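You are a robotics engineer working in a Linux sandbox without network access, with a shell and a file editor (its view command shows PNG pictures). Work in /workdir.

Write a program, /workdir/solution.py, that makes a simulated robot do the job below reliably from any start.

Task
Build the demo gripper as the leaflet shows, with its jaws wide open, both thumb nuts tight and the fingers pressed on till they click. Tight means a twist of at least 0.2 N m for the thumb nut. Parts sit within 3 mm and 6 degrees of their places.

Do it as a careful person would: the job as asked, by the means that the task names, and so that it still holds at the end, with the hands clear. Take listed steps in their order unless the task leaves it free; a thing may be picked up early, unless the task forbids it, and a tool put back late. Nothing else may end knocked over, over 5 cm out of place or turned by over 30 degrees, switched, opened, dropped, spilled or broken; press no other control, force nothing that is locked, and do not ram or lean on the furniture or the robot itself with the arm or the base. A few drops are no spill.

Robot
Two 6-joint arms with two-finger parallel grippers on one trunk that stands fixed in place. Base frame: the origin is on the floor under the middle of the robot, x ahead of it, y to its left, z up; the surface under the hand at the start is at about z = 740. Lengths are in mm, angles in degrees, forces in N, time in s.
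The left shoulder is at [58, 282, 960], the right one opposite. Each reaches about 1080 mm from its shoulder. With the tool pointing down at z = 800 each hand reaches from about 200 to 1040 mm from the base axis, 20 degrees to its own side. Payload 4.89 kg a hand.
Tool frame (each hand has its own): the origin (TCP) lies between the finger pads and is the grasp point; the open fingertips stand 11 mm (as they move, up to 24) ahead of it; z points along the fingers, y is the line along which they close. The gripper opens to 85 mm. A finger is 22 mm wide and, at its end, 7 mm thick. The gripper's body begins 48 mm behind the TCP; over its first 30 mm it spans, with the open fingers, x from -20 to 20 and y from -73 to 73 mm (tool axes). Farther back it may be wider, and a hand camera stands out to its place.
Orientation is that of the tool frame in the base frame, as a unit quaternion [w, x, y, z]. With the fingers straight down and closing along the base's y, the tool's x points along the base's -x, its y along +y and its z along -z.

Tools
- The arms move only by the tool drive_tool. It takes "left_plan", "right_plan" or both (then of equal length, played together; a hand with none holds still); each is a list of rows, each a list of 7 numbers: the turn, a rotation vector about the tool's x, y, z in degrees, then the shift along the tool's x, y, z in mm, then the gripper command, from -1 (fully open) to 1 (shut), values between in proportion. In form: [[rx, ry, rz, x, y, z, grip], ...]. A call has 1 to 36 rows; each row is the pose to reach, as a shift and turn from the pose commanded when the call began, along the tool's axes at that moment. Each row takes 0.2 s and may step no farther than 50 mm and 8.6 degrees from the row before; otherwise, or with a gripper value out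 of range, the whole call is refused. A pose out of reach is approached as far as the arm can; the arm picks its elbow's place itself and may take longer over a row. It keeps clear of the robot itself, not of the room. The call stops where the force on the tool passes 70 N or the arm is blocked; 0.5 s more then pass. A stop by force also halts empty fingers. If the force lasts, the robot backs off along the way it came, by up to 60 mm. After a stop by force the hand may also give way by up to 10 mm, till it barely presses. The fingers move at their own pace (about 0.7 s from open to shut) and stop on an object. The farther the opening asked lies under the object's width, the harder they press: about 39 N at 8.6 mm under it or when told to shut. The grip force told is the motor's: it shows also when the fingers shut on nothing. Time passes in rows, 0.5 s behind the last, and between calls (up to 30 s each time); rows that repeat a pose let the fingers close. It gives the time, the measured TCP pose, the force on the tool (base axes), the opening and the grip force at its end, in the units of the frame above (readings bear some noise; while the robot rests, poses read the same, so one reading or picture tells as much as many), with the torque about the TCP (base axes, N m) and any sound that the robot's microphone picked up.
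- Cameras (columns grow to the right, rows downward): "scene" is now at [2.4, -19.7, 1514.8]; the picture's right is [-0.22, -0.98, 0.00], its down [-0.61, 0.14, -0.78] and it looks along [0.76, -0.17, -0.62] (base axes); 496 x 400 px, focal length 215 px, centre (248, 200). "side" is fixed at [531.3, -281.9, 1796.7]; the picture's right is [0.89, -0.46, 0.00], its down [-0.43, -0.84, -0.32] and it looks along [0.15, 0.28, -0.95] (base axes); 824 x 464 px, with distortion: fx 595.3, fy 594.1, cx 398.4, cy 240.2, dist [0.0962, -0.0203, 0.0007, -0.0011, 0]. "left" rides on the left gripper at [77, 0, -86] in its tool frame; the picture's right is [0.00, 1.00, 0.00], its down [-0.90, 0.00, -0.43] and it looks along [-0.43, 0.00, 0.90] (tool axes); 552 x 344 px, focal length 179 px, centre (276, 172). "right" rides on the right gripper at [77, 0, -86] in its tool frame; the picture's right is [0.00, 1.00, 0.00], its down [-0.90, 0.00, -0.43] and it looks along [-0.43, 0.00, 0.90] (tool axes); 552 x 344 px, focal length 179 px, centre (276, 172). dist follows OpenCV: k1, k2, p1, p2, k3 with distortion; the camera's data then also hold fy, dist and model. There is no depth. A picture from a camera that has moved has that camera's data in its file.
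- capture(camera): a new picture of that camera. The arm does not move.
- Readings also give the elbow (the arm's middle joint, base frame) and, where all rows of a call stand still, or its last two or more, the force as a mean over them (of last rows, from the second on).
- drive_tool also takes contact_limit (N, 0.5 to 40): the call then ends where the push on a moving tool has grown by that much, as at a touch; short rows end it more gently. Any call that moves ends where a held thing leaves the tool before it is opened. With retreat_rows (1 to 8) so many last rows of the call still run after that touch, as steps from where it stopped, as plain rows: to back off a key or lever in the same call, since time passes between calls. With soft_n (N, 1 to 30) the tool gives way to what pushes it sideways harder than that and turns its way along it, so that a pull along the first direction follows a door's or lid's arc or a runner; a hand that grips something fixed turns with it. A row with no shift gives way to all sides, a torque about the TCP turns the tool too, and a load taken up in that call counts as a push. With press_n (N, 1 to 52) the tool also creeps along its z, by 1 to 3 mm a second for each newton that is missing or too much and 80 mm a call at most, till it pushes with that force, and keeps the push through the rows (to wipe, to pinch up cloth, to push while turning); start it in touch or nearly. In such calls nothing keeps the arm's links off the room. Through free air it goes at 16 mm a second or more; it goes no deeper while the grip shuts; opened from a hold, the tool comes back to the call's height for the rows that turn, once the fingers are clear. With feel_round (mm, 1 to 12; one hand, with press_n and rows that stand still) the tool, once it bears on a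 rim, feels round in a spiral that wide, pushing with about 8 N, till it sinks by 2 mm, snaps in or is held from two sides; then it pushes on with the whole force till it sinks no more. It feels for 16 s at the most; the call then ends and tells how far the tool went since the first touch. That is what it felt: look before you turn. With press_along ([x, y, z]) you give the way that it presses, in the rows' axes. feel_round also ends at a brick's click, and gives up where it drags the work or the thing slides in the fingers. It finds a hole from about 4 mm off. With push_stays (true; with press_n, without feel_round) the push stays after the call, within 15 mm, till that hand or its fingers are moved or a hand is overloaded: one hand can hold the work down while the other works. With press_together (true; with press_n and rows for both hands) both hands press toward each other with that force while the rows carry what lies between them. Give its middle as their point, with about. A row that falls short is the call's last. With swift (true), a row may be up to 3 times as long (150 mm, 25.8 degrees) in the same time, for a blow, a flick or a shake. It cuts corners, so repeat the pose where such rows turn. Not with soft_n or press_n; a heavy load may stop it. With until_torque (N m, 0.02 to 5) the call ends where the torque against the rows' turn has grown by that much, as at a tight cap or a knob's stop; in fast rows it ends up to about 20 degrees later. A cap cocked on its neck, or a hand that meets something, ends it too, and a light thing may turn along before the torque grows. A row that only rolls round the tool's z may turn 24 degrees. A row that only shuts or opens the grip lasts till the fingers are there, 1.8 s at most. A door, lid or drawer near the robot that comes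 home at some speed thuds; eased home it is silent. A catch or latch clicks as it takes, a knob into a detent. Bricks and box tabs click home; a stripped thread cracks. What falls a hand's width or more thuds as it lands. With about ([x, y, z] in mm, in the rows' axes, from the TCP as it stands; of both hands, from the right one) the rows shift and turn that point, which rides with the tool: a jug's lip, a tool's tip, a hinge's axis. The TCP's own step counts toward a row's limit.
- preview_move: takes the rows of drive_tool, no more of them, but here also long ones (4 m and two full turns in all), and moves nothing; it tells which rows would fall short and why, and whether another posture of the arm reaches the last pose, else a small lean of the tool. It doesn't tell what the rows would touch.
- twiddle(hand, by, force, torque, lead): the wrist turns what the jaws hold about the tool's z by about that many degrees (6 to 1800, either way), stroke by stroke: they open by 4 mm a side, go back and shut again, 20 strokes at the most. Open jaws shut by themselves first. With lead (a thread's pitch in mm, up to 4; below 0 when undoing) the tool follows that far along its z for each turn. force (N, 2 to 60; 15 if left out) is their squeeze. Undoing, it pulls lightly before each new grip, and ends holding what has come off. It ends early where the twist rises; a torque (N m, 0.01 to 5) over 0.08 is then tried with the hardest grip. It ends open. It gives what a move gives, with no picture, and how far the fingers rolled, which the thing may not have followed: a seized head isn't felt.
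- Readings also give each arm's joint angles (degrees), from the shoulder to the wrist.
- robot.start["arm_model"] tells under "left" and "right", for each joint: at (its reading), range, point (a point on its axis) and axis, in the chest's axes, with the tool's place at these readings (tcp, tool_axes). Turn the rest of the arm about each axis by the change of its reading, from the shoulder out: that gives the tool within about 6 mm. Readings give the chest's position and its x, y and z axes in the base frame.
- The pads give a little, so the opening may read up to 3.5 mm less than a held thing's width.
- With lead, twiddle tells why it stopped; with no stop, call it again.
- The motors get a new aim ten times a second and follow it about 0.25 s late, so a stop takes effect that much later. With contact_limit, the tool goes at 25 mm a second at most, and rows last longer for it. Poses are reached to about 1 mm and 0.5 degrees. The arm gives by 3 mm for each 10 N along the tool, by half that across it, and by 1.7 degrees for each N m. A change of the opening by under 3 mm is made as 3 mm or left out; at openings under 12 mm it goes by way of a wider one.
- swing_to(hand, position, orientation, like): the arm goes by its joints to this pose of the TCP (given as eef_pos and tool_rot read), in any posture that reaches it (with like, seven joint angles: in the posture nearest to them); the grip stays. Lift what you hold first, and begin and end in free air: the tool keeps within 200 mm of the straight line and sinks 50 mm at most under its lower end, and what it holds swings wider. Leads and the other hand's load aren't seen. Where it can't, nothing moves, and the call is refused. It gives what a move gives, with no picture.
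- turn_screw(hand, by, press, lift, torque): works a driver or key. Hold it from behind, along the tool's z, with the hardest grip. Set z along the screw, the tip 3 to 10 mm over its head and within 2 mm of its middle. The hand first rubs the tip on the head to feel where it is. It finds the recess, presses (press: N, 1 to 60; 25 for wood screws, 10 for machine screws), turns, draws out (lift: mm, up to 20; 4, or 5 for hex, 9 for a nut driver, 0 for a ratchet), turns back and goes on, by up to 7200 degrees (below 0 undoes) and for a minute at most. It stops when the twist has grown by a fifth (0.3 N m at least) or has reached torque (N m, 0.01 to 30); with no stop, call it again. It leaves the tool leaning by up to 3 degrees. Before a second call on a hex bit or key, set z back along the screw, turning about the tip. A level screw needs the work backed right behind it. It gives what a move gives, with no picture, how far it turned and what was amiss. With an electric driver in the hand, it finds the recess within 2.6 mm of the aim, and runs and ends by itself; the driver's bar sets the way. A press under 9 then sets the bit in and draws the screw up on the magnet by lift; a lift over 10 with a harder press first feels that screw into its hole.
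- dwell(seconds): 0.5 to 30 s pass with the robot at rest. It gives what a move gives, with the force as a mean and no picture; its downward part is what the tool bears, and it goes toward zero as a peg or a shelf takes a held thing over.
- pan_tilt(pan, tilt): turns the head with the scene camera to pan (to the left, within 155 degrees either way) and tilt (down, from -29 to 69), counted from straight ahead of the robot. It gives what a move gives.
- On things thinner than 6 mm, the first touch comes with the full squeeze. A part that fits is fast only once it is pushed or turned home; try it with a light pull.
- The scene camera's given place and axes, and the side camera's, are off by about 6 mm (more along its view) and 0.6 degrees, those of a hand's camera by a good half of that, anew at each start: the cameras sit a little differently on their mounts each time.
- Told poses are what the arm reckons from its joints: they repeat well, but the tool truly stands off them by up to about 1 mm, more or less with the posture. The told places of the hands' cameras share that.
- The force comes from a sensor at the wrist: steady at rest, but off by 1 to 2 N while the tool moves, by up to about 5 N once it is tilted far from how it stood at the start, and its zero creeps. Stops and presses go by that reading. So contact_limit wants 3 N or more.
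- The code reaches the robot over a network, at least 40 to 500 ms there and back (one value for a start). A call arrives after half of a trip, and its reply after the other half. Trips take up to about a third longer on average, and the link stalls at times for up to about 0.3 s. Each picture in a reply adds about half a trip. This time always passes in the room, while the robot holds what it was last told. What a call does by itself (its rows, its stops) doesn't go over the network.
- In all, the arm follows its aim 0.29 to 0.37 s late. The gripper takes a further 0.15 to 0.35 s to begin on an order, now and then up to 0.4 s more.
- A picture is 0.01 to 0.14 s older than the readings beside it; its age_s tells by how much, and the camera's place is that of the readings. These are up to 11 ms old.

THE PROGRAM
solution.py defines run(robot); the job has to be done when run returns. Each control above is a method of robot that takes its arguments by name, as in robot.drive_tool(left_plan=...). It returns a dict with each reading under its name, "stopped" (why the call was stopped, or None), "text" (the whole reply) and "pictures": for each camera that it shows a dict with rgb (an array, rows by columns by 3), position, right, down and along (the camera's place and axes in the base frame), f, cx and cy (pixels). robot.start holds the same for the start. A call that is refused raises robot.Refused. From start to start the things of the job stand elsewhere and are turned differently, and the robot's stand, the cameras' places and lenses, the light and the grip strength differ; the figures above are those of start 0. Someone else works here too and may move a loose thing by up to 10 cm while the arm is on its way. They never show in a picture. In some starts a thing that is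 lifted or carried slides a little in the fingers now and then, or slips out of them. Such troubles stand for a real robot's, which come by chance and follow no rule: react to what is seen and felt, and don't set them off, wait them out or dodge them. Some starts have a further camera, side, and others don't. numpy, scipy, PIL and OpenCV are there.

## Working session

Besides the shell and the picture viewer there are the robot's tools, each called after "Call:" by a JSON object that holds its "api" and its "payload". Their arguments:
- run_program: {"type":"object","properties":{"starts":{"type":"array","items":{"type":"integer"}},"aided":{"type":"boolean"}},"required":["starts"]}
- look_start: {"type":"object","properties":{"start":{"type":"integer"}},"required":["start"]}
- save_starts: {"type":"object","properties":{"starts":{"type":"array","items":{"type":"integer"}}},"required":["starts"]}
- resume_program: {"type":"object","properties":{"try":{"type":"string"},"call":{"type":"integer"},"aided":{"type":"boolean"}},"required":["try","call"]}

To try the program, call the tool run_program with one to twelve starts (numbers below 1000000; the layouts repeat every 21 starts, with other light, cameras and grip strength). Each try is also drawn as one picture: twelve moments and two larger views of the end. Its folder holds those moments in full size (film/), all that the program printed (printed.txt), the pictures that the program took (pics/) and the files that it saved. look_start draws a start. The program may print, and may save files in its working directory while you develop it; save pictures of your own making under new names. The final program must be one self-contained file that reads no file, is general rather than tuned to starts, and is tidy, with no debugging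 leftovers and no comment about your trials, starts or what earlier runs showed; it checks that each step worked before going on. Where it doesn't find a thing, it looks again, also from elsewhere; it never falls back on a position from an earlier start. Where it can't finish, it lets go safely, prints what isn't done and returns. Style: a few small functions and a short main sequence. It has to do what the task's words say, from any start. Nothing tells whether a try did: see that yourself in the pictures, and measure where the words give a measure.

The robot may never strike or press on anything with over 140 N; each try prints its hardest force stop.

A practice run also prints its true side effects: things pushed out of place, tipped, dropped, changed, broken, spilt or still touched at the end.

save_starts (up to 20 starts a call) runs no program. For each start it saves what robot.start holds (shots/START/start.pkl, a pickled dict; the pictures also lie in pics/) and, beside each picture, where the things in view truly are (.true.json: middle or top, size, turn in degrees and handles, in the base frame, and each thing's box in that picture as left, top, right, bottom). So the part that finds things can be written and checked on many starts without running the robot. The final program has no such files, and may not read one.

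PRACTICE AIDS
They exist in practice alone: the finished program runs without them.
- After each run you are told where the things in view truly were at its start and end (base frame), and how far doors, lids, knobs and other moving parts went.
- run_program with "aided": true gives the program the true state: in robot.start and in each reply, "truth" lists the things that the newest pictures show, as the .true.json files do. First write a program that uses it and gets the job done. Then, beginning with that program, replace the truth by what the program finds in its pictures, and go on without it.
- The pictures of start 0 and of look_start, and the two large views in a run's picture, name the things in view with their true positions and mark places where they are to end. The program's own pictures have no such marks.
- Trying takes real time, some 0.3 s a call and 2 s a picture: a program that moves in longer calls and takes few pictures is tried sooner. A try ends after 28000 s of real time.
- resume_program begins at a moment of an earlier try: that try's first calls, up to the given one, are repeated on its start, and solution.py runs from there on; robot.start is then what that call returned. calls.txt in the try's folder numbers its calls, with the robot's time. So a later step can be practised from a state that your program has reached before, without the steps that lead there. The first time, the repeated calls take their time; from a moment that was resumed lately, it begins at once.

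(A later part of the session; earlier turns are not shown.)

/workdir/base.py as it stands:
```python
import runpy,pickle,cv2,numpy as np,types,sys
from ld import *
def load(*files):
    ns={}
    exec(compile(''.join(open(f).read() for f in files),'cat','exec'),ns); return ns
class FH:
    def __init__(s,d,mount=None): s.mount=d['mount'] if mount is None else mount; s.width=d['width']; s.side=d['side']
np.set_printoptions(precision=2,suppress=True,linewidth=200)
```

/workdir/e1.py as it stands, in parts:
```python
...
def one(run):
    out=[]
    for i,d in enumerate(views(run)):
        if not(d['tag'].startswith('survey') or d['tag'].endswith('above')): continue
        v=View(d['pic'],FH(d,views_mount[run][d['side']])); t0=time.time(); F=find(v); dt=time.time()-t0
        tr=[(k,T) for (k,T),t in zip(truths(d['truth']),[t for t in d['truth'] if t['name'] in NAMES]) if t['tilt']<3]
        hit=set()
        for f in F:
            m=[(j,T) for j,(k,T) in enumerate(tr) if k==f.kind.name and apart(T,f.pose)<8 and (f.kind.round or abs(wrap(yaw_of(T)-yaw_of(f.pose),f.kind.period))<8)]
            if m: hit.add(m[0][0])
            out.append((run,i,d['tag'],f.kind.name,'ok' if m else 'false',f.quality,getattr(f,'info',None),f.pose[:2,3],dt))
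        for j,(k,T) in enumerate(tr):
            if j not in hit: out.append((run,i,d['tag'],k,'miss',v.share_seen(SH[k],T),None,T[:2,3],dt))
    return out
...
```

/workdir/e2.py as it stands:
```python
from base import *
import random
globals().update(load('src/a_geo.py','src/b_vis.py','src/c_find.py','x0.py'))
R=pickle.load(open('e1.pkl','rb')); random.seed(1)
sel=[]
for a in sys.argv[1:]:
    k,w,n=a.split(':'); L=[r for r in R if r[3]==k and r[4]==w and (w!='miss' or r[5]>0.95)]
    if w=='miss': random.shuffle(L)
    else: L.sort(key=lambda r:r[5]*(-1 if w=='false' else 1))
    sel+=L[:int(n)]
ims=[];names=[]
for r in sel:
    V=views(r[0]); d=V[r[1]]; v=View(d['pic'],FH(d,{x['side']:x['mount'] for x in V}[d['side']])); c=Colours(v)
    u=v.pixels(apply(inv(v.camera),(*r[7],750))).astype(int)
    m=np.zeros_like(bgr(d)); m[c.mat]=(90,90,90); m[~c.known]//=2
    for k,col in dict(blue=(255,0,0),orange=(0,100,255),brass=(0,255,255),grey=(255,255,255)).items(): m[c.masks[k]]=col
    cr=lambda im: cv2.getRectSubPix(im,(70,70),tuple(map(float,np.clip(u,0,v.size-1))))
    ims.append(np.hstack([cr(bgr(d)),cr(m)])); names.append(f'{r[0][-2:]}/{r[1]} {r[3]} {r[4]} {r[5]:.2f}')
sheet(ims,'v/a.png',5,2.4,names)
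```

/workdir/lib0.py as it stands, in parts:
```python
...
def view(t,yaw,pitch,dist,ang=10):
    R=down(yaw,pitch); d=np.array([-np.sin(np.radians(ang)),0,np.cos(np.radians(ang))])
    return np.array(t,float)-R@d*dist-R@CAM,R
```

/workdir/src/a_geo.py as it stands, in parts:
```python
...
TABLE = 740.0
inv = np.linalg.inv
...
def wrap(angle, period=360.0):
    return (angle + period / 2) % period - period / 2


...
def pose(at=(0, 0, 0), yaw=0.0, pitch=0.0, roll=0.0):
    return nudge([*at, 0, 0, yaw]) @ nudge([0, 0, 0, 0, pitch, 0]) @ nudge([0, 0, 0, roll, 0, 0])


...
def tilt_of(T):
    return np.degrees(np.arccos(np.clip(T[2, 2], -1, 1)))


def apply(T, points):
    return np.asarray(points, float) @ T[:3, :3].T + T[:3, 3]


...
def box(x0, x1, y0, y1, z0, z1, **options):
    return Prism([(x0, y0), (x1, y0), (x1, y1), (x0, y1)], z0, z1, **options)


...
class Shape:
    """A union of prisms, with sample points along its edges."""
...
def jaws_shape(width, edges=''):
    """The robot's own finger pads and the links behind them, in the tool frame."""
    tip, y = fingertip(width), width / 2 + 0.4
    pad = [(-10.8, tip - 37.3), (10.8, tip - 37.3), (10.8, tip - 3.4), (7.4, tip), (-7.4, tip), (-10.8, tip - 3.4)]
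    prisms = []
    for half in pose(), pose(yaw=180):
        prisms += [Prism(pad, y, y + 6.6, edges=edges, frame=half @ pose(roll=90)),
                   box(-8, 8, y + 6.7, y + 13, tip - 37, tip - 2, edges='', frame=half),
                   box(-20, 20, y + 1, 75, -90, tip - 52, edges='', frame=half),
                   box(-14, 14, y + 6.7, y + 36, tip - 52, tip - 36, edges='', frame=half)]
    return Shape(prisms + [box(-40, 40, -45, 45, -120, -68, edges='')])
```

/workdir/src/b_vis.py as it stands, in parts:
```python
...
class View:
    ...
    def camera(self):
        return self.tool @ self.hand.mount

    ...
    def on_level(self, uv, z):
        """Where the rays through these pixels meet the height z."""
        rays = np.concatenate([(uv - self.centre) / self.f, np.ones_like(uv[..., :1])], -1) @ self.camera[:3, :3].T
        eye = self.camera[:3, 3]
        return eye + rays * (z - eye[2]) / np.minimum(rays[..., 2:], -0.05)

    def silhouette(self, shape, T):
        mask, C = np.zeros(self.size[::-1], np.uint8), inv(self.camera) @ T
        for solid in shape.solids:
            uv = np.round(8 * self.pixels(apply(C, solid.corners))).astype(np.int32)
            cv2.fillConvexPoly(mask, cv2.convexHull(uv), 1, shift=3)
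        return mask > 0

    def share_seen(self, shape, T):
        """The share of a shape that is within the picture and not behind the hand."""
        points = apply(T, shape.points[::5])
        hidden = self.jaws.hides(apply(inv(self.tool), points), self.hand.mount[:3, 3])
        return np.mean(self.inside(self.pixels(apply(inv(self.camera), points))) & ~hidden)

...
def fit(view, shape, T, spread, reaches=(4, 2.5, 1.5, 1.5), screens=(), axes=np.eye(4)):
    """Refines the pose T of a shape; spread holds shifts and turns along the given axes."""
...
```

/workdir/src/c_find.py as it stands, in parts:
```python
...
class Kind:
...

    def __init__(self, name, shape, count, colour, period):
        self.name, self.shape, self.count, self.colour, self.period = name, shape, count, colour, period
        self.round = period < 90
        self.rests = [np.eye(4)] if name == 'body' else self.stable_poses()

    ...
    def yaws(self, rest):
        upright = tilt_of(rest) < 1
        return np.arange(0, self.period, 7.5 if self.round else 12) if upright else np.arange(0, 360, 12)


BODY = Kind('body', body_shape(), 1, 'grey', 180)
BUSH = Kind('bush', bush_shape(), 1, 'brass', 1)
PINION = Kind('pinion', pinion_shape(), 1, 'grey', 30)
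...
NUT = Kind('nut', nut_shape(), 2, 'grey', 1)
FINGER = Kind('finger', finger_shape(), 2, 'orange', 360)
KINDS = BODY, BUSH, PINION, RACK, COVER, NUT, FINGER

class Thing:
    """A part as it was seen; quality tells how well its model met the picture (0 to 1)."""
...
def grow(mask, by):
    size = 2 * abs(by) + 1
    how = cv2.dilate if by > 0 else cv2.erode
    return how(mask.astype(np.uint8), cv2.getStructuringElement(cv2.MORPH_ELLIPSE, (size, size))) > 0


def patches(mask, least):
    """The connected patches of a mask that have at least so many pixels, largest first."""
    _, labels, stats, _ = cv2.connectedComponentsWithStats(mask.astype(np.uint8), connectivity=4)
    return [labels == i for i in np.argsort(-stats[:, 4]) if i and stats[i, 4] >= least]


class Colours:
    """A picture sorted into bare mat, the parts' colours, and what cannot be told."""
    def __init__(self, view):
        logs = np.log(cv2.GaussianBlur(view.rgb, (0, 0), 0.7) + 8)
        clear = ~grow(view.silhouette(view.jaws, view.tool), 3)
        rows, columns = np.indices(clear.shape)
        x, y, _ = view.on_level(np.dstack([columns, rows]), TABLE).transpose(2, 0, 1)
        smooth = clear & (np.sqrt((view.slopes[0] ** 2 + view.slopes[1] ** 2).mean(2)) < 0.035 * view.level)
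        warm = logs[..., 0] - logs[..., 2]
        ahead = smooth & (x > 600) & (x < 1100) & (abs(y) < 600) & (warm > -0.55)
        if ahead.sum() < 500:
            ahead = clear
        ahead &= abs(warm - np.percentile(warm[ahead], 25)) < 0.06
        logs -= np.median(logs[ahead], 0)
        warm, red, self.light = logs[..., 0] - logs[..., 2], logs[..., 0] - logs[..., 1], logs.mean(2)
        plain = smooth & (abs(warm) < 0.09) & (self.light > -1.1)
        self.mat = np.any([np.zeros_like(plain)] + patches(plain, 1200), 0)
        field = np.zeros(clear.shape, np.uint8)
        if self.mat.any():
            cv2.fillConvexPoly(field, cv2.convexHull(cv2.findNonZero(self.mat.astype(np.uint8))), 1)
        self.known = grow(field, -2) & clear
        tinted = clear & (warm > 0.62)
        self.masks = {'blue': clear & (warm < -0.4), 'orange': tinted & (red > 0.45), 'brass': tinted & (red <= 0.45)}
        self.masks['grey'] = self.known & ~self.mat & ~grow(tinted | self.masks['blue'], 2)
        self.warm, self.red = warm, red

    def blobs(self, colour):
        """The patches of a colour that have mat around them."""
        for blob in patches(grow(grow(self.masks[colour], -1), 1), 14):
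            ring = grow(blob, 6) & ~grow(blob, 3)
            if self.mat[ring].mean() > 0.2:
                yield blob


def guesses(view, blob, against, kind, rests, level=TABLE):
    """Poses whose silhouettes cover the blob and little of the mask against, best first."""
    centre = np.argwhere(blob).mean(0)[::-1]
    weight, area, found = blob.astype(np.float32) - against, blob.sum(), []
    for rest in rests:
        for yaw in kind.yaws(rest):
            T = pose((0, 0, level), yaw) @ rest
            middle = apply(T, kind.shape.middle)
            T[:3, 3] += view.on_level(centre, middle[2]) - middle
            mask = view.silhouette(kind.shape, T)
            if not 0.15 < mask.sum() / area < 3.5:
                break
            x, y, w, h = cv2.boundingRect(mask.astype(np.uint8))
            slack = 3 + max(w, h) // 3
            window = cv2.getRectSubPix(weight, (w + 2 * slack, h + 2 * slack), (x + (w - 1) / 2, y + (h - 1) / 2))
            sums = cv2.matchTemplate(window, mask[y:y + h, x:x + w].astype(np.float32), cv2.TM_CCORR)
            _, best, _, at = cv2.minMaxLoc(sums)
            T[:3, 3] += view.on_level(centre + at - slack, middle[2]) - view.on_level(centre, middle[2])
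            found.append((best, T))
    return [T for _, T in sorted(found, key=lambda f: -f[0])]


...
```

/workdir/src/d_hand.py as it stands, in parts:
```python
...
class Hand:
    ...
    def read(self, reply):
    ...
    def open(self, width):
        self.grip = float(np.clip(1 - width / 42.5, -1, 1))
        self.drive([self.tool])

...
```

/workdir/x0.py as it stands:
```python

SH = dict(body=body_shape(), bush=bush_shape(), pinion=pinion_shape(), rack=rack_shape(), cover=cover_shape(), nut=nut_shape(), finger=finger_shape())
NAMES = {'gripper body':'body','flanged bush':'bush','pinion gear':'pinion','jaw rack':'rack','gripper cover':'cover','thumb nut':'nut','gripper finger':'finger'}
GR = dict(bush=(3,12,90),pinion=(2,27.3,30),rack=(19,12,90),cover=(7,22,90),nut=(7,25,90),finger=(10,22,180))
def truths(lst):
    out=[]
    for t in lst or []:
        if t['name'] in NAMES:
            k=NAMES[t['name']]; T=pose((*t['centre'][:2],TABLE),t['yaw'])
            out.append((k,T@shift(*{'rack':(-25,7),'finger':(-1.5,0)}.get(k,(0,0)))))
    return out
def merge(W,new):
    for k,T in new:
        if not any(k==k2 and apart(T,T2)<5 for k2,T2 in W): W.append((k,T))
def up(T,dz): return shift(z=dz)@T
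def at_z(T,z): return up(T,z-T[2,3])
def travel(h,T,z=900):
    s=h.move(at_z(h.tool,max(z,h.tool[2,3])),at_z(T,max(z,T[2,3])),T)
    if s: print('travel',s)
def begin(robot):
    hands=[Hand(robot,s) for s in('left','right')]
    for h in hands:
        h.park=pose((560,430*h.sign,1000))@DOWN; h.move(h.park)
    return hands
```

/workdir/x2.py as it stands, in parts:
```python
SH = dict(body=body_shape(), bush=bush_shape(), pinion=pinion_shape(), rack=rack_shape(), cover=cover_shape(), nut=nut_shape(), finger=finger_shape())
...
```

View /workdir/v/a.png

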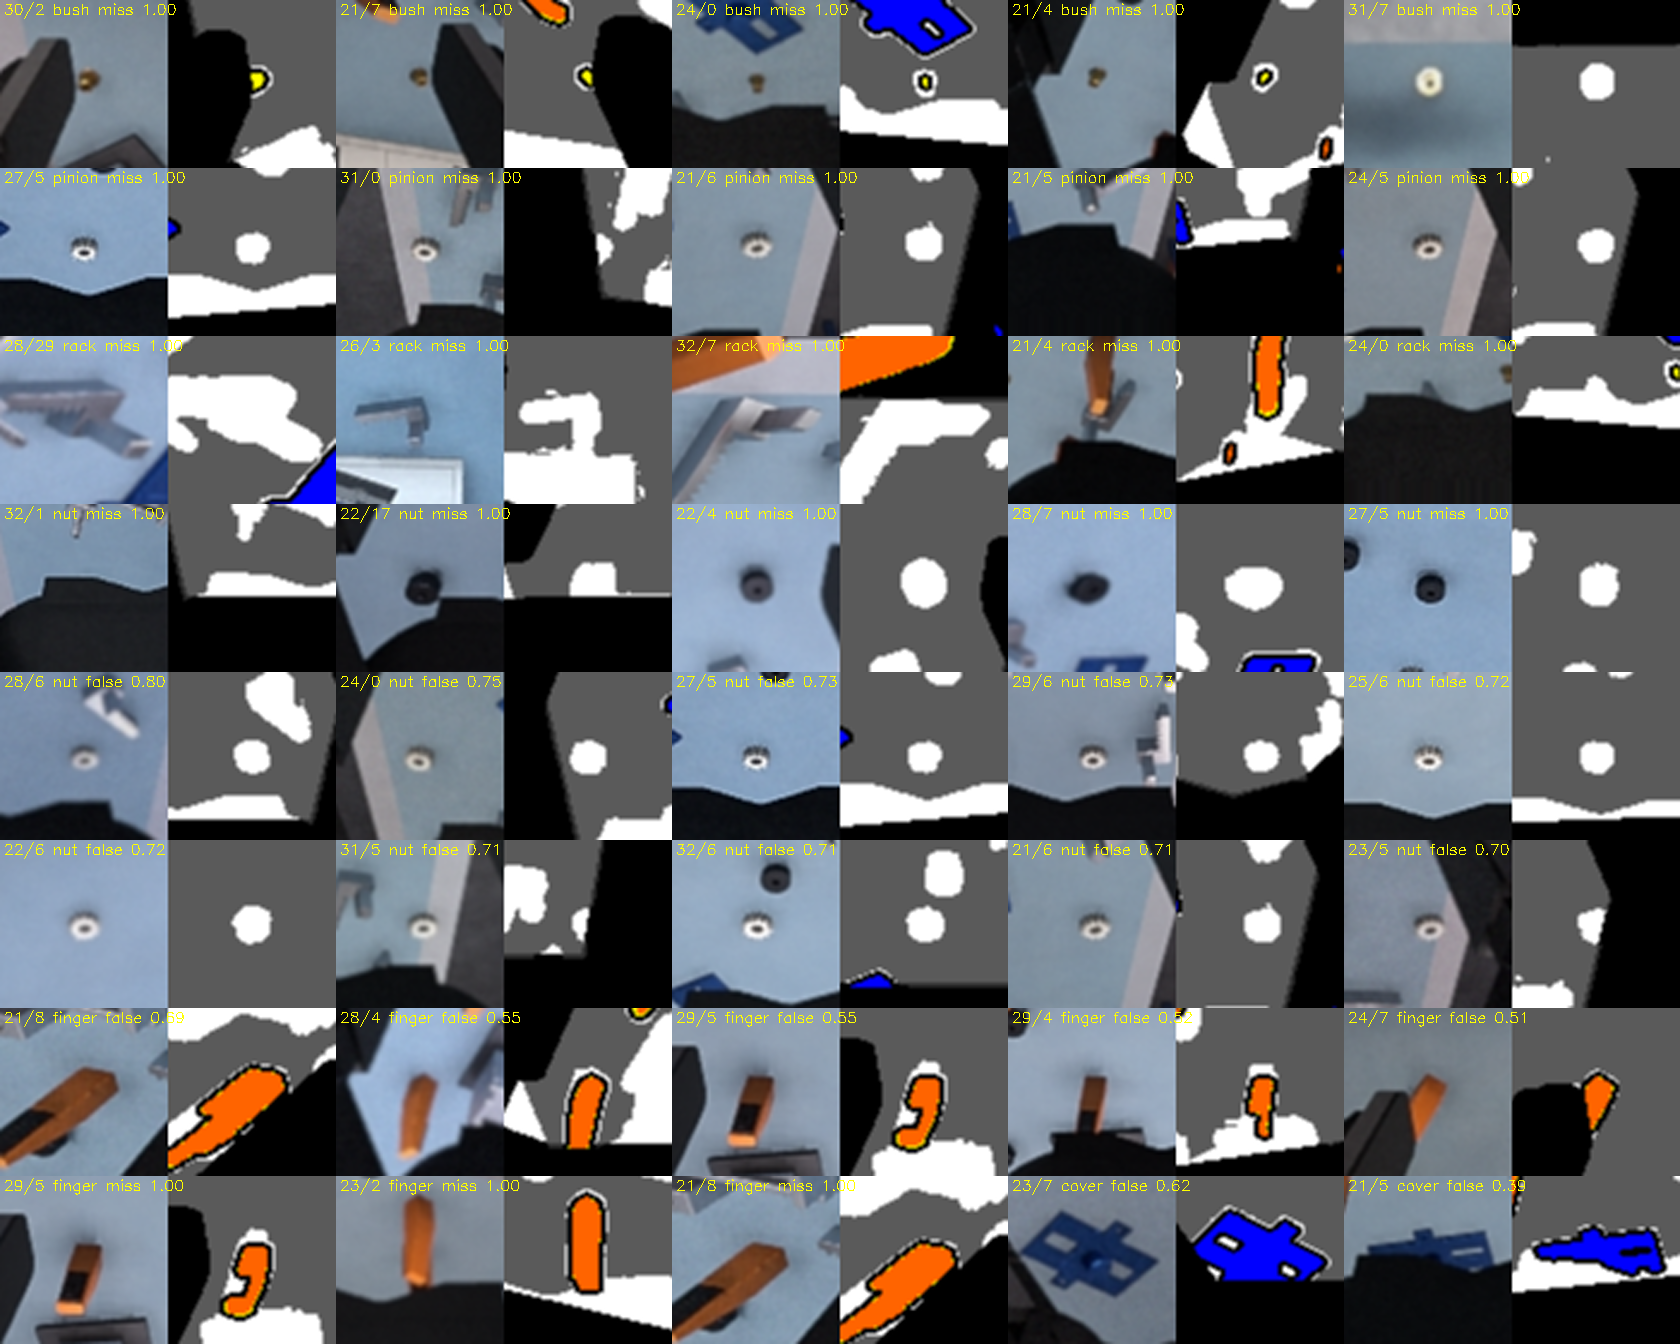

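```bash
cd /workdir && python - <<'EOF'
s=open('src/a_geo.py').read()
s=s.replace("return Shape(prisms + [box(-40, 40, -45, 45, -120, -68, edges='')])","return Shape(prisms + [box(-20, 20, -75, 75, -90, -48, edges='')])")
open('src/a_geo.py','w').write(s)
s=open('src/c_find.py').read()
a=s.index("def guesses("); 
s=s[:a]+'''def guesses(view, blob, against, kind, rest, level=TABLE):
    """A few poses, unlike each other, whose silhouettes cover the blob and little of the mask against."""
    centre = np.argwhere(blob).mean(0)[::-1]
    weight, area, found = blob.astype(np.float32) - against, blob.sum(), []
    for yaw in kind.yaws(rest):
        T = pose((0, 0, level), yaw) @ rest
        middle = apply(T, kind.shape.middle)
        T[:3, 3] += view.on_level(centre, middle[2]) - middle
        mask = view.silhouette(kind.shape, T)
        if 0.15 < mask.sum() / area < 4:
            x, y, w, h = cv2.boundingRect(mask.astype(np.uint8))
            slack = 3 + max(w, h) // 3
            window = cv2.getRectSubPix(weight, (w + 2 * slack, h + 2 * slack), (x + (w - 1) / 2, y + (h - 1) / 2))
            sums = cv2.matchTemplate(window, mask[y:y + h, x:x + w].astype(np.float32), cv2.TM_CCORR)
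            _, best, _, at = cv2.minMaxLoc(sums)
            T[:3, 3] += view.on_level(centre + at - slack, middle[2]) - view.on_level(centre, middle[2])
            found.append((best, yaw, T))
    kept = []
    for _, yaw, T in sorted(found, key=lambda f: -f[0]):
        if len(kept) < 5 and all(abs(wrap(yaw - other)) > kind.period / 18 for other, _ in kept):
            kept.append((yaw, T))
    return [T for _, T in kept]


def judge(view, colours, blob, kind, T):
    """Fits a guess to the edges, and rates it by them, its colour and how well it fills the blob."""
    turn = 0 if kind.period == 1 and tilt_of(T) % 179 < 1 else 8
    T, score = fit(view, kind.shape, T, [4, 4, 0.7, 0, 0, turn])
    mask = view.silhouette(kind.shape, T)
    if not mask.any():
        return Thing(kind, T, 0)
    fill = (1 - colours.mat[mask].mean()) ** 2 * grow(mask, 2)[blob].mean() ** 0.5
    thing = Thing(kind, T, score * fill * colours.suit(kind, T, mask) * view.share_seen(kind.shape, T))
    ring = grow(mask, 8) & colours.mat
    thing.info = (score, fill, colours.suit(kind, T, mask), view.share_seen(kind.shape, T), np.percentile(colours.light[mask], 75) - (np.median(colours.light[ring]) if ring.any() else 0), np.percentile(colours.warm[mask], 75), colours.red[mask].mean())
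    return thing


def find(view, kinds=KINDS, fallen=False):
    """The parts of these kinds that lie on the mat in the well seen part of this picture."""
    colours, things = Colours(view), []
    eye = view.camera[:3, 3]
    for colour in colours.masks:
        for blob in colours.blobs(colour):
            if np.linalg.norm(view.on_level(np.argwhere(blob).mean(0)[::-1], TABLE) - eye) > 1.7 * (eye[2] - TABLE):
                continue
            tries = [judge(view, colours, blob, kind, T) for kind in kinds if colour in kind.colours
                     for rest in (kind.rests if fallen else kind.rests[:1])
                     for T in guesses(view, blob, colours.mat, kind, rest)]
            if tries:
                things.append(max(tries, key=lambda thing: thing.quality))
    return things
'''
s=s.replace("count, colour, period):\n        self.name, self.shape, self.count, self.colour, self.period = name, shape, count, colour, period","count, colours, period):\n        self.name, self.shape, self.count, self.colours, self.period = name, shape, count, colours, period")
s=s.replace("1, 'brass', 1)","1, 'brass grey', 1)")
s=s.replace("        self.warm, self.red = warm, red\n","""        self.view, self.warm, self.red = view, warm, red

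    def suit(self, kind, T, mask):
        \"\"\"How well the colours within the silhouette of a part at T suit its kind (0 to 1).\"\"\"
        ring = grow(mask, 8) & self.mat
        light = np.percentile(self.light[mask], 75) - (np.median(self.light[ring]) if ring.any() else 0)
        warm = np.percentile(self.warm[mask], 75)
        if kind is FINGER:
            eye = apply(inv(T), self.view.camera[:3, 3])
            pad = self.view.silhouette(PAD, T) & (eye[0] > 11)
            inner = grow(mask, -1) & self.clear
            return np.mean((self.masks['orange'] != pad)[inner]) ** 2 if inner.any() else 0
        likely = {BUSH: warm > 0.33, PINION: light > -0.1 and warm < 0.45, NUT: light < 0 and warm < 0.3}
        return 1.0 if likely.get(kind, True) else 0.3
""")
s=s.replace("        clear = ~grow(view.silhouette(view.jaws, view.tool), 3)","        self.clear = clear = ~grow(view.silhouette(view.jaws, view.tool), 3)")
s=s.replace("KINDS = BODY","PAD = Shape([box(11, 13.9, -7.7, 7.7, 34.4, 60.4)])\nKINDS = BODY")
s=s.replace("""            ring = grow(blob, 6) & ~grow(blob, 3)
            if self.mat[ring].mean() > 0.2:""","""            ring = grow(blob, 7) & ~grow(blob, 4)
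            if self.mat[ring].mean() > 0.2 and (colour != 'grey' or grow(blob, -2).any()):""")
s=s.replace("for blob in patches(grow(grow(self.masks[colour], -1), 1), 14):","for blob in patches(grow(grow(self.masks[colour], -1), 1), 9):")
s=s.replace("~grow(tinted | self.masks['blue'], 2)","~grow(tinted | self.masks['blue'], 3)")
open('src/c_find.py','w').write(s)
s=open('e1.py').read()
s=s.replace("or d['tag'].endswith('above')","or d['tag'].endswith('above') or d['tag'].endswith('pre')")
s=s.replace("v.share_seen(SH[k],T),None","v.share_seen(SH[k],T)*(np.linalg.norm(T[:3,3]-v.camera[:3,3])<1.5*(v.camera[2,3]-TABLE)),None")
open('e1.py','w').write(s)
EOF
OMP_NUM_THREADS=1 python e1.py | tail -15;python e2.py bush:miss:5 pinion:miss:3 rack:miss:5 nut:miss:4 nut:false:3 finger:false:3 finger:miss:2 cover:false:2 rack:false:3 rack:ok:5 body:ok:5
```

```text
time 1.6121413846930657
body 115 q [0.07 0.25 0.4  0.55 0.72] false 36 [0.28 0.27 0.23 0.22 0.21 0.21] miss 0
    colour [[-0.21, -0.15, 0.17, 0.75, 0.91], [0.19, 0.19, 0.21, 0.27, 0.36], [0.09, 0.1, 0.12, 0.15, 0.16]]
bush 138 q [0.03 0.43 0.61 0.65 0.8 ] false 94 [0.44 0.39 0.35 0.35 0.34 0.34] miss 9
    colour [[-0.54, -0.48, -0.23, 0.59, 0.64], [0.35, 0.46, 0.91, 1.11, 1.15], [0.14, 0.17, 0.28, 0.36, 0.37]]
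pinion 144 q [0.11 0.44 0.62 0.74 0.86] false 23 [0.27 0.16 0.15 0.12 0.12 0.11] miss 0
    colour [[-0.03, 0.16, 0.35, 0.57, 0.6], [0.22, 0.24, 0.29, 0.34, 0.35], [0.1, 0.1, 0.13, 0.15, 0.16]]
rack 274 q [0.22 0.48 0.61 0.68 0.8 ] false 135 [0.42 0.39 0.32 0.31 0.31 0.3 ] miss 2
    colour [[-0.41, -0.34, 0.06, 0.89, 1.08], [0.08, 0.12, 0.21, 0.32, 0.42], [0.03, 0.05, 0.1, 0.15, 0.2]]
cover 115 q [0.05 0.17 0.61 0.76 0.89] false 5 [0.62 0.13 0.09 0.03 0.02] miss 0
    colour [[-0.89, -0.85, -0.5, 0.08, 0.11], [-1.0, -0.98, -0.72, 0.1, 0.15], [-0.48, -0.47, -0.41, -0.13, -0.1]]
nut 293 q [0.15 0.33 0.62 0.72 0.84] false 96 [0.55 0.5  0.49 0.47 0.46 0.46] miss 16
    colour [[-1.52, -1.26, -0.77, -0.11, -0.0], [0.04, 0.07, 0.14, 0.17, 0.19], [0.02, 0.04, 0.09, 0.12, 0.13]]
finger 205 q [0.   0.33 0.43 0.52 0.71] false 10 [0.4  0.36 0.33 0.29 0.28 0.27] miss 5
    colour [[-0.95, -0.75, -0.31, 0.11, 0.15], [1.03, 1.13, 1.44, 1.78, 1.8], [0.39, 0.45, 0.58, 0.7, 0.72]]
```

View /workdir/v/a.png

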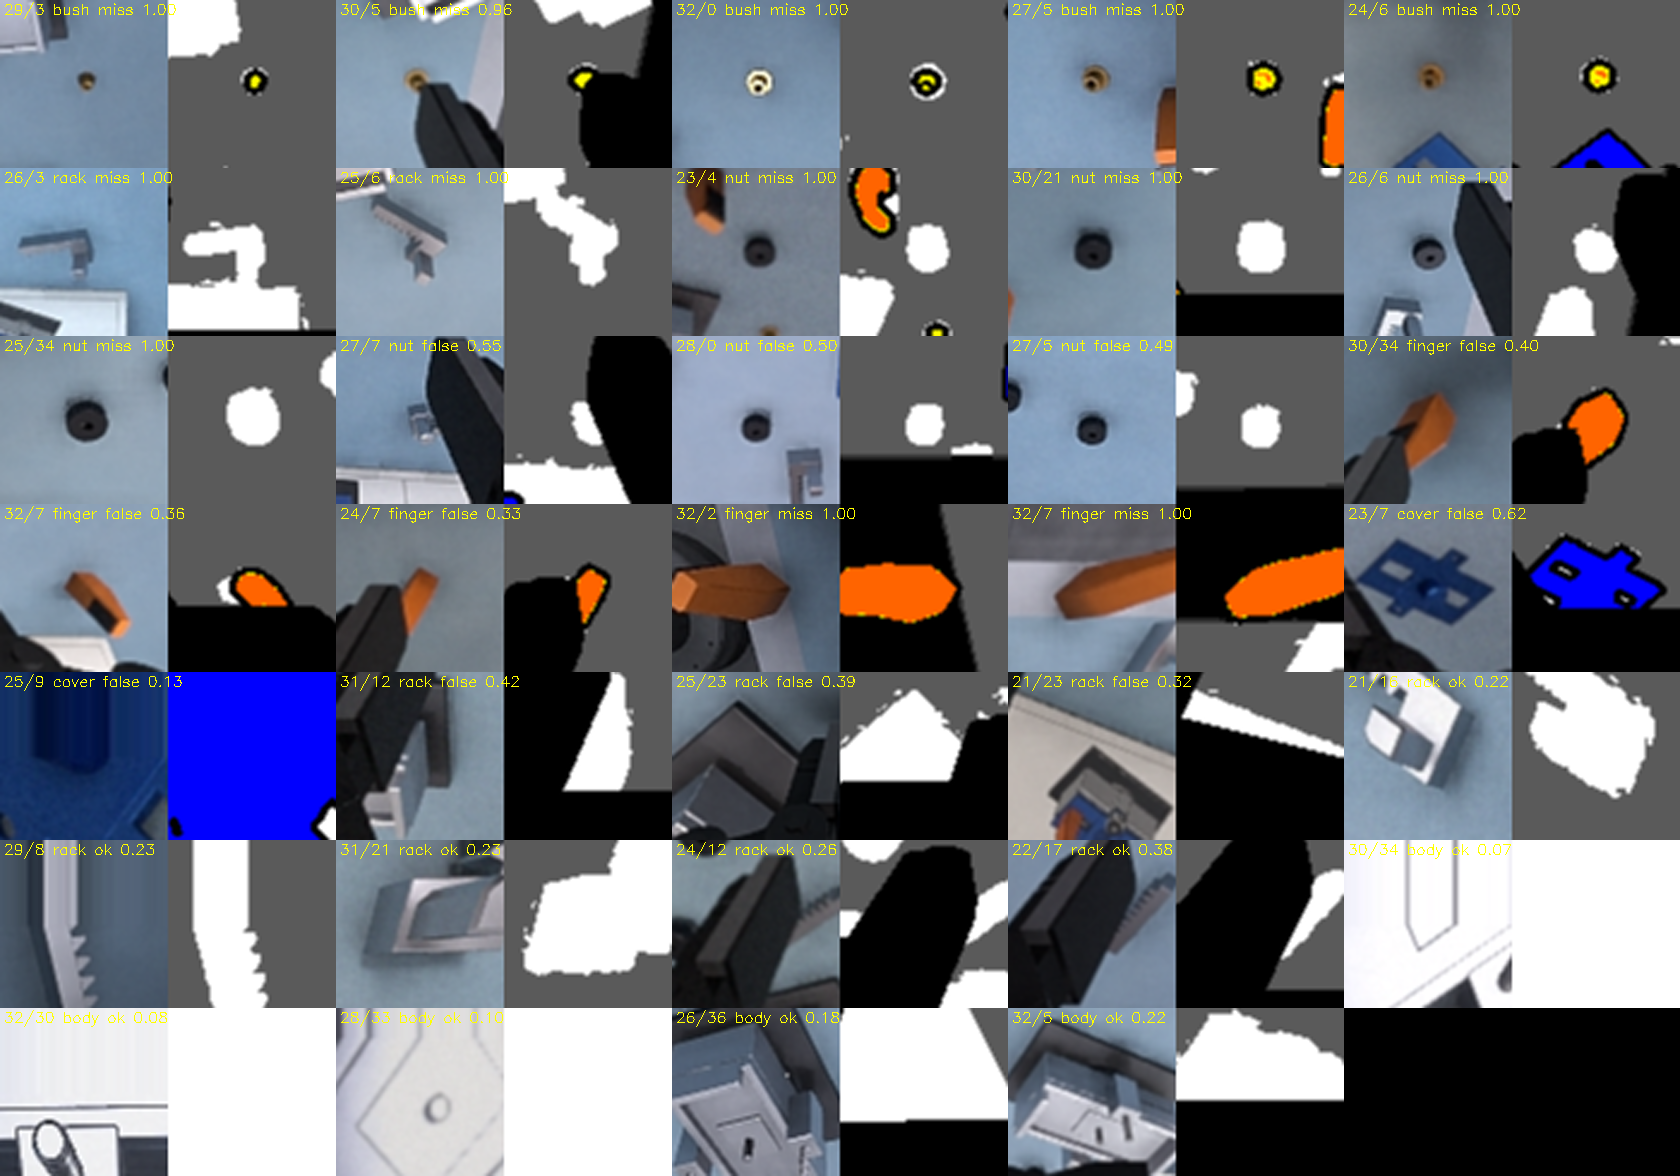

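```bash
cd /workdir && python - <<'EOF'
s=open('src/c_find.py').read()
s=s.replace("""        tinted = clear & (warm > 0.62)
        self.masks = {'blue': clear & (warm < -0.4), 'orange': tinted & (red > 0.45), 'brass': tinted & (red <= 0.45)}
        self.masks['grey'] = self.known & ~self.mat & ~grow(tinted | self.masks['blue'], 3)
""","""        self.masks = {'blue': grow(grow(clear & (warm < -0.4), -1), 1), 'warm': clear & (warm > 0.55)}
        self.masks['grey'] = grow(grow(self.known & ~self.mat & ~grow(self.masks['warm'] | self.masks['blue'], 2), -2), 2)
""")
s=s.replace("self.masks['orange'] != pad","self.masks['warm'] != pad").replace("'brass grey'","'warm grey'").replace("2, 'orange', 360","2, 'warm', 360")
a=s.index("    def blobs("); b=s.index("def guesses(")
s=s[:a]+'''    def blobs(self, colour):
        """The patches of a colour that are not printed on the leaflet, and how freely they lie in view."""
        for blob in patches(self.masks[colour], 12):
            ring = grow(blob, 6) & ~grow(blob, 3)
            if (self.known & ~self.mat)[ring].mean() < 0.7:
                yield blob, (self.known if colour == 'grey' else self.clear)[ring].mean()


'''+s[b:]
s=s.replace("weight, area, found = blob.astype(np.float32) - against, blob.sum(), []","weight, area, found = cv2.GaussianBlur(blob.astype(np.float32) - against, (0, 0), 1.5), blob.sum(), []")
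s=s.replace("for blob in colours.blobs(colour):","for blob, free in colours.blobs(colour):")
s=s.replace("""            if np.linalg.norm(view.on_level(np.argwhere(blob).mean(0)[::-1], TABLE) - eye) > 1.7 * (eye[2] - TABLE):
""","""            at = view.on_level(np.argwhere(blob).mean(0)[::-1], TABLE)
            if np.linalg.norm(at - eye) > 1.7 * (eye[2] - TABLE) or free < 0.4:
""")
s=s.replace("                things.append(max(tries, key=lambda thing: thing.quality))\n","                things.append(max(tries, key=lambda thing: thing.quality))\n                things[-1].quality *= free\n")
s=s.replace("BUSH: warm > 0.33,","BUSH: warm > 0.4,")
open('src/c_find.py','w').write(s)
s=open('e1.py').read()
s+='''
    for run in runs:
        S=[r for r in R if r[0]==run and r[2]=='survey' and r[4]!='miss']; S.sort(key=lambda r:-r[5]); line=[]
        for k in KINDS:
            kept=[]
            for r in S:
                if r[3]==k.name and all(np.linalg.norm(r[7]-o[7])>15 for o in kept): kept.append(r)
            line.append(k.name+' '+' '.join(f"{r[5]:.2f}{'' if r[4]=='ok' else '!'}" for r in kept[:k.count])+(f' ({kept[k.count][5]:.2f})' if len(kept)>k.count else ''))
        print(run,' | '.join(line))
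    for tag in 'above','pre':
      for k in SH:
        q=[max([r[5] for r in R if r[:2]==key and r[3]==k and r[4]=='ok']+[0]) for key in {r[:2] for r in R if r[2]==k+' '+tag}]
        if q: print(k,tag,np.sort(q)[:6])
'''
open('e1.py','w').write(s)
EOF
OMP_NUM_THREADS=1 python e1.py | tail -40 | grep -v colour;python e2.py bush:miss:3 bush:false:3 rack:miss:3 nut:miss:4 nut:false:4 finger:false:3 finger:miss:2  rack:false:3 
```

```text
time 1.5467483793533334
body 115 q [0.07 0.15 0.31 0.49 0.71] false 40 [0.17 0.15 0.15 0.14 0.13 0.13] miss 0
bush 151 q [0.03 0.28 0.61 0.65 0.8 ] false 152 [0.55 0.52 0.5  0.47 0.4  0.39] miss 1
pinion 144 q [0.11 0.3  0.53 0.71 0.86] false 28 [0.29 0.18 0.17 0.12 0.12 0.1 ] miss 0
rack 275 q [0.14 0.33 0.55 0.64 0.79] false 111 [0.29 0.28 0.27 0.23 0.23 0.19] miss 2
cover 115 q [0.05 0.16 0.46 0.7  0.88] false 17 [0.26 0.24 0.23 0.22 0.19 0.18] miss 0
nut 322 q [0.12 0.26 0.63 0.72 0.84] false 54 [0.46 0.35 0.34 0.25 0.22 0.21] miss 1
finger 210 q [0.08 0.29 0.45 0.53 0.74] false 7 [0.31 0.23 0.23 0.22 0.2  0.19] miss 1
010_start21 body 0.55 (0.09) | bush 0.66 (0.50) | pinion 0.73 | rack 0.72 0.60 (0.29) | cover 0.85 (0.24) | nut 0.79 0.69 | finger 0.60 0.41
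010_start22 body 0.62 (0.12) | bush 0.75 (0.22) | pinion 0.77 | rack 0.72 0.69 (0.11) | cover 0.83 | nut 0.80 0.77 (0.17) | finger 0.60 0.48
010_start23 body 0.69 (0.10) | bush 0.71 (0.33) | pinion 0.40 | rack 0.74 0.62 | cover 0.70 (0.06) | nut 0.77 0.77 | finger 0.58 0.57
010_start24 body 0.66 (0.13) | bush 0.71 (0.34) | pinion 0.68 | rack 0.78 0.77 (0.13) | cover 0.91 (0.11) | nut 0.82 0.81 (0.01) | finger 0.66 0.45
010_start25 body 0.72 (0.14) | bush 0.80 (0.55) | pinion 0.78 | rack 0.72 0.62 (0.10) | cover 0.86 (0.17) | nut 0.78 0.75 (0.18) | finger 0.65 0.62
010_start26 body 0.71 (0.12) | bush 0.70 (0.36) | pinion 0.87 | rack 0.75 0.69 (0.17) | cover 0.84 (0.07) | nut 0.85 0.84 | finger 0.68 0.52
010_start27 body 0.69 (0.12) | bush 0.78 (0.39) | pinion 0.87 | rack 0.78 0.70 (0.08) | cover 0.79 | nut 0.89 0.85 (0.25) | finger 0.70 0.50
010_start28 body 0.63 (0.11) | bush 0.72 (0.33) | pinion 0.85 | rack 0.80 0.69 (0.28) | cover 0.74 (0.22) | nut 0.80 0.45 | finger 0.62 0.47
010_start29 body 0.72 | bush 0.63 (0.33) | pinion 0.89 | rack 0.69 0.47 (0.23) | cover 0.80 | nut 0.82 0.81 | finger 0.58 0.56
010_start30 body 0.55 (0.17) | bush 0.80 (0.47) | pinion 0.79 | rack 0.75 0.65 (0.19) | cover 0.88 (0.23) | nut 0.80 0.79 | finger 0.48 0.45
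010_start31 body 0.54 (0.11) | bush 0.71 (0.40) | pinion 0.48 | rack 0.79 0.76 | cover 0.81 (0.18) | nut 0.79 0.69 | finger 0.65 0.55
010_start32 body 0.79 (0.11) | bush 0.81 (0.52) | pinion 0.80 | rack 0.66 0.65 | cover 0.86 (0.26) | nut 0.84 0.83 (0.12) | finger 0.77 0.72
body above [0.6  0.62 0.65 0.66 0.66 0.69]
bush above [0.51 0.57 0.61 0.63 0.64 0.65]
pinion above [0.52 0.54 0.67 0.68 0.69 0.75]
rack above [0.57 0.59 0.59 0.6  0.64 0.65]
cover above [0.77 0.78 0.78 0.79 0.82 0.82]
nut above [0.5  0.63 0.66 0.7  0.71 0.73]
finger above [0.38 0.39 0.43 0.45 0.46 0.46]
bush pre [0.56 0.61 0.66 0.66 0.68 0.69]
pinion pre [0.54 0.54 0.73 0.74 0.76 0.77]
rack pre [0.44 0.45 0.5  0.51 0.52 0.53]
cover pre [0.65 0.66 0.67 0.67 0.68 0.69]
nut pre [0.47 0.65 0.68 0.72 0.74 0.75]
finger pre [0.32 0.35 0.39 0.43 0.46 0.47]Traceback (most recent call last):
  File "/workdir/e2.py", line 16, in <module>
    for k,col in dict(blue=(255,0,0),orange=(0,100,255),brass=(0,255,255),grey=(255,255,255)).items(): m[c.masks[k]]=col
                                                                                                         ~~~~~~~^^^
KeyError: 'orange'
```

View /workdir/v/a.png

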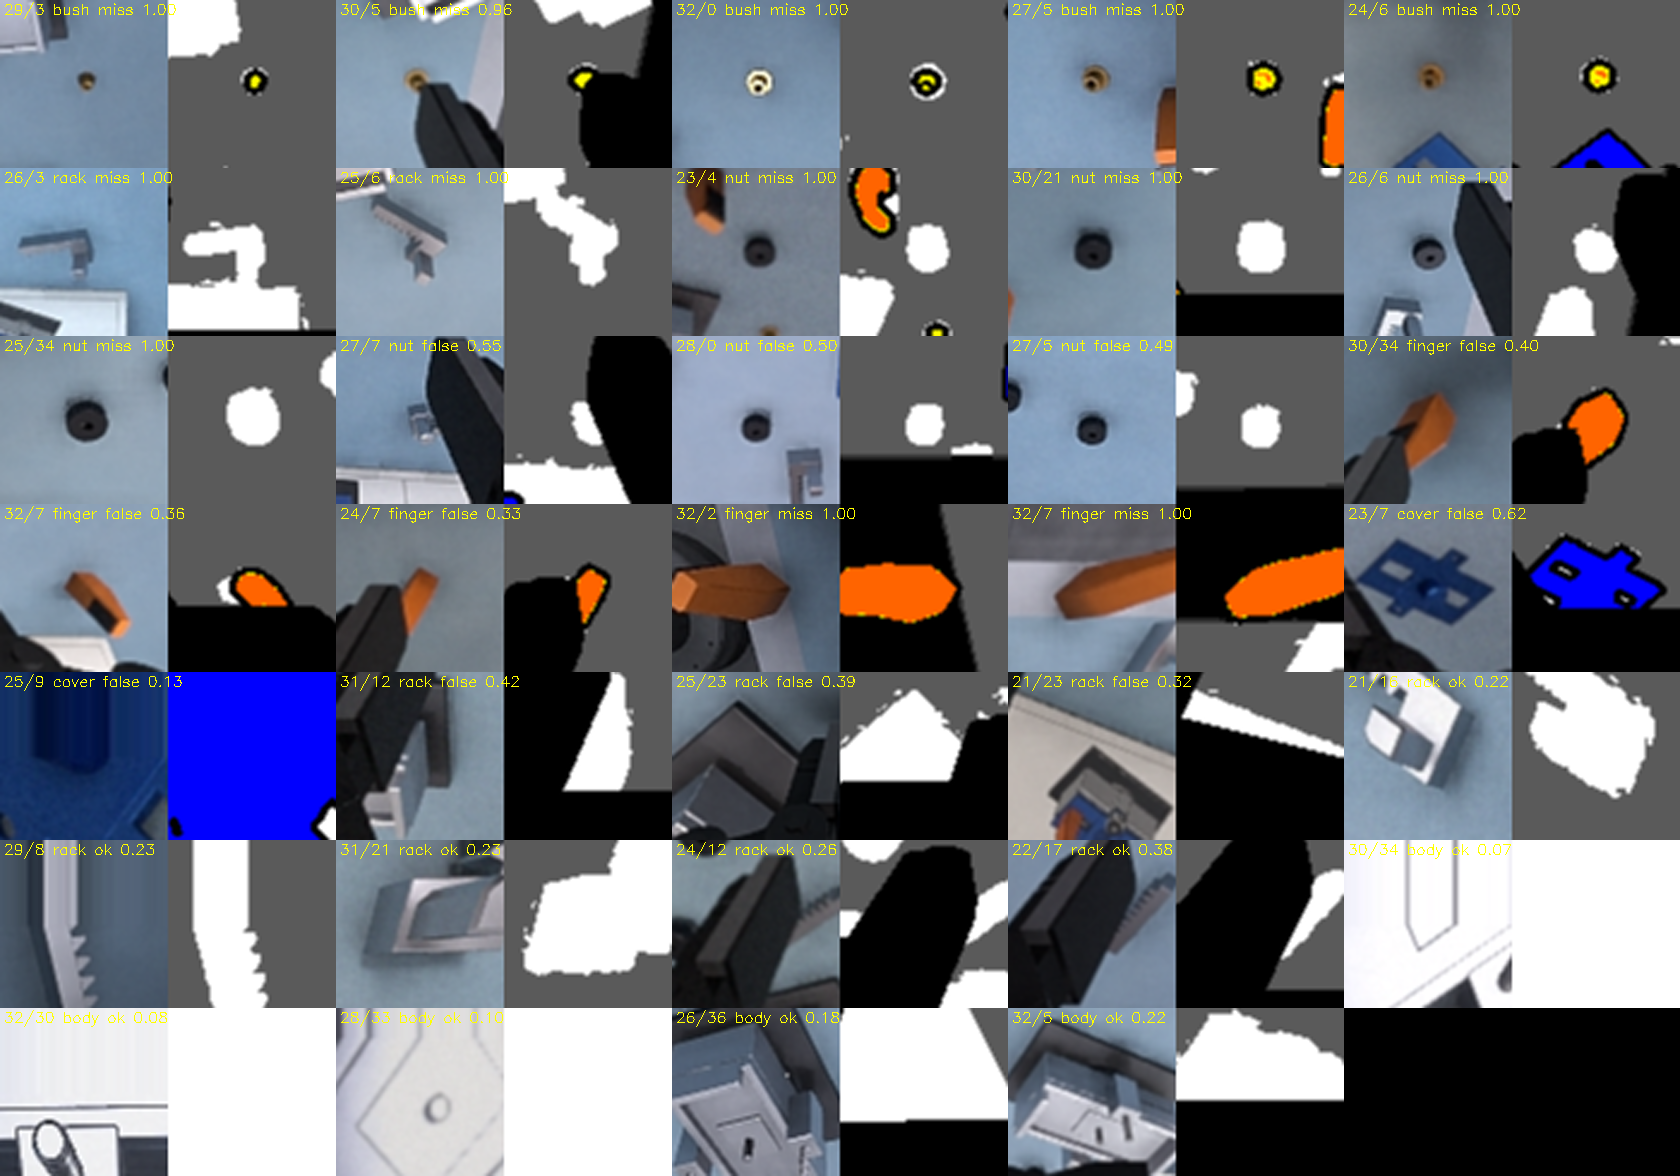

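```bash
cd /workdir && sed -i 's/orange=(0,100,255),brass=(0,255,255)/warm=(0,100,255)/' e2.py && python e2.py bush:false:8 nut:false:3 bush:miss:1 nut:miss:1 finger:miss:1 finger:false:1
```

```text
(no output)
```

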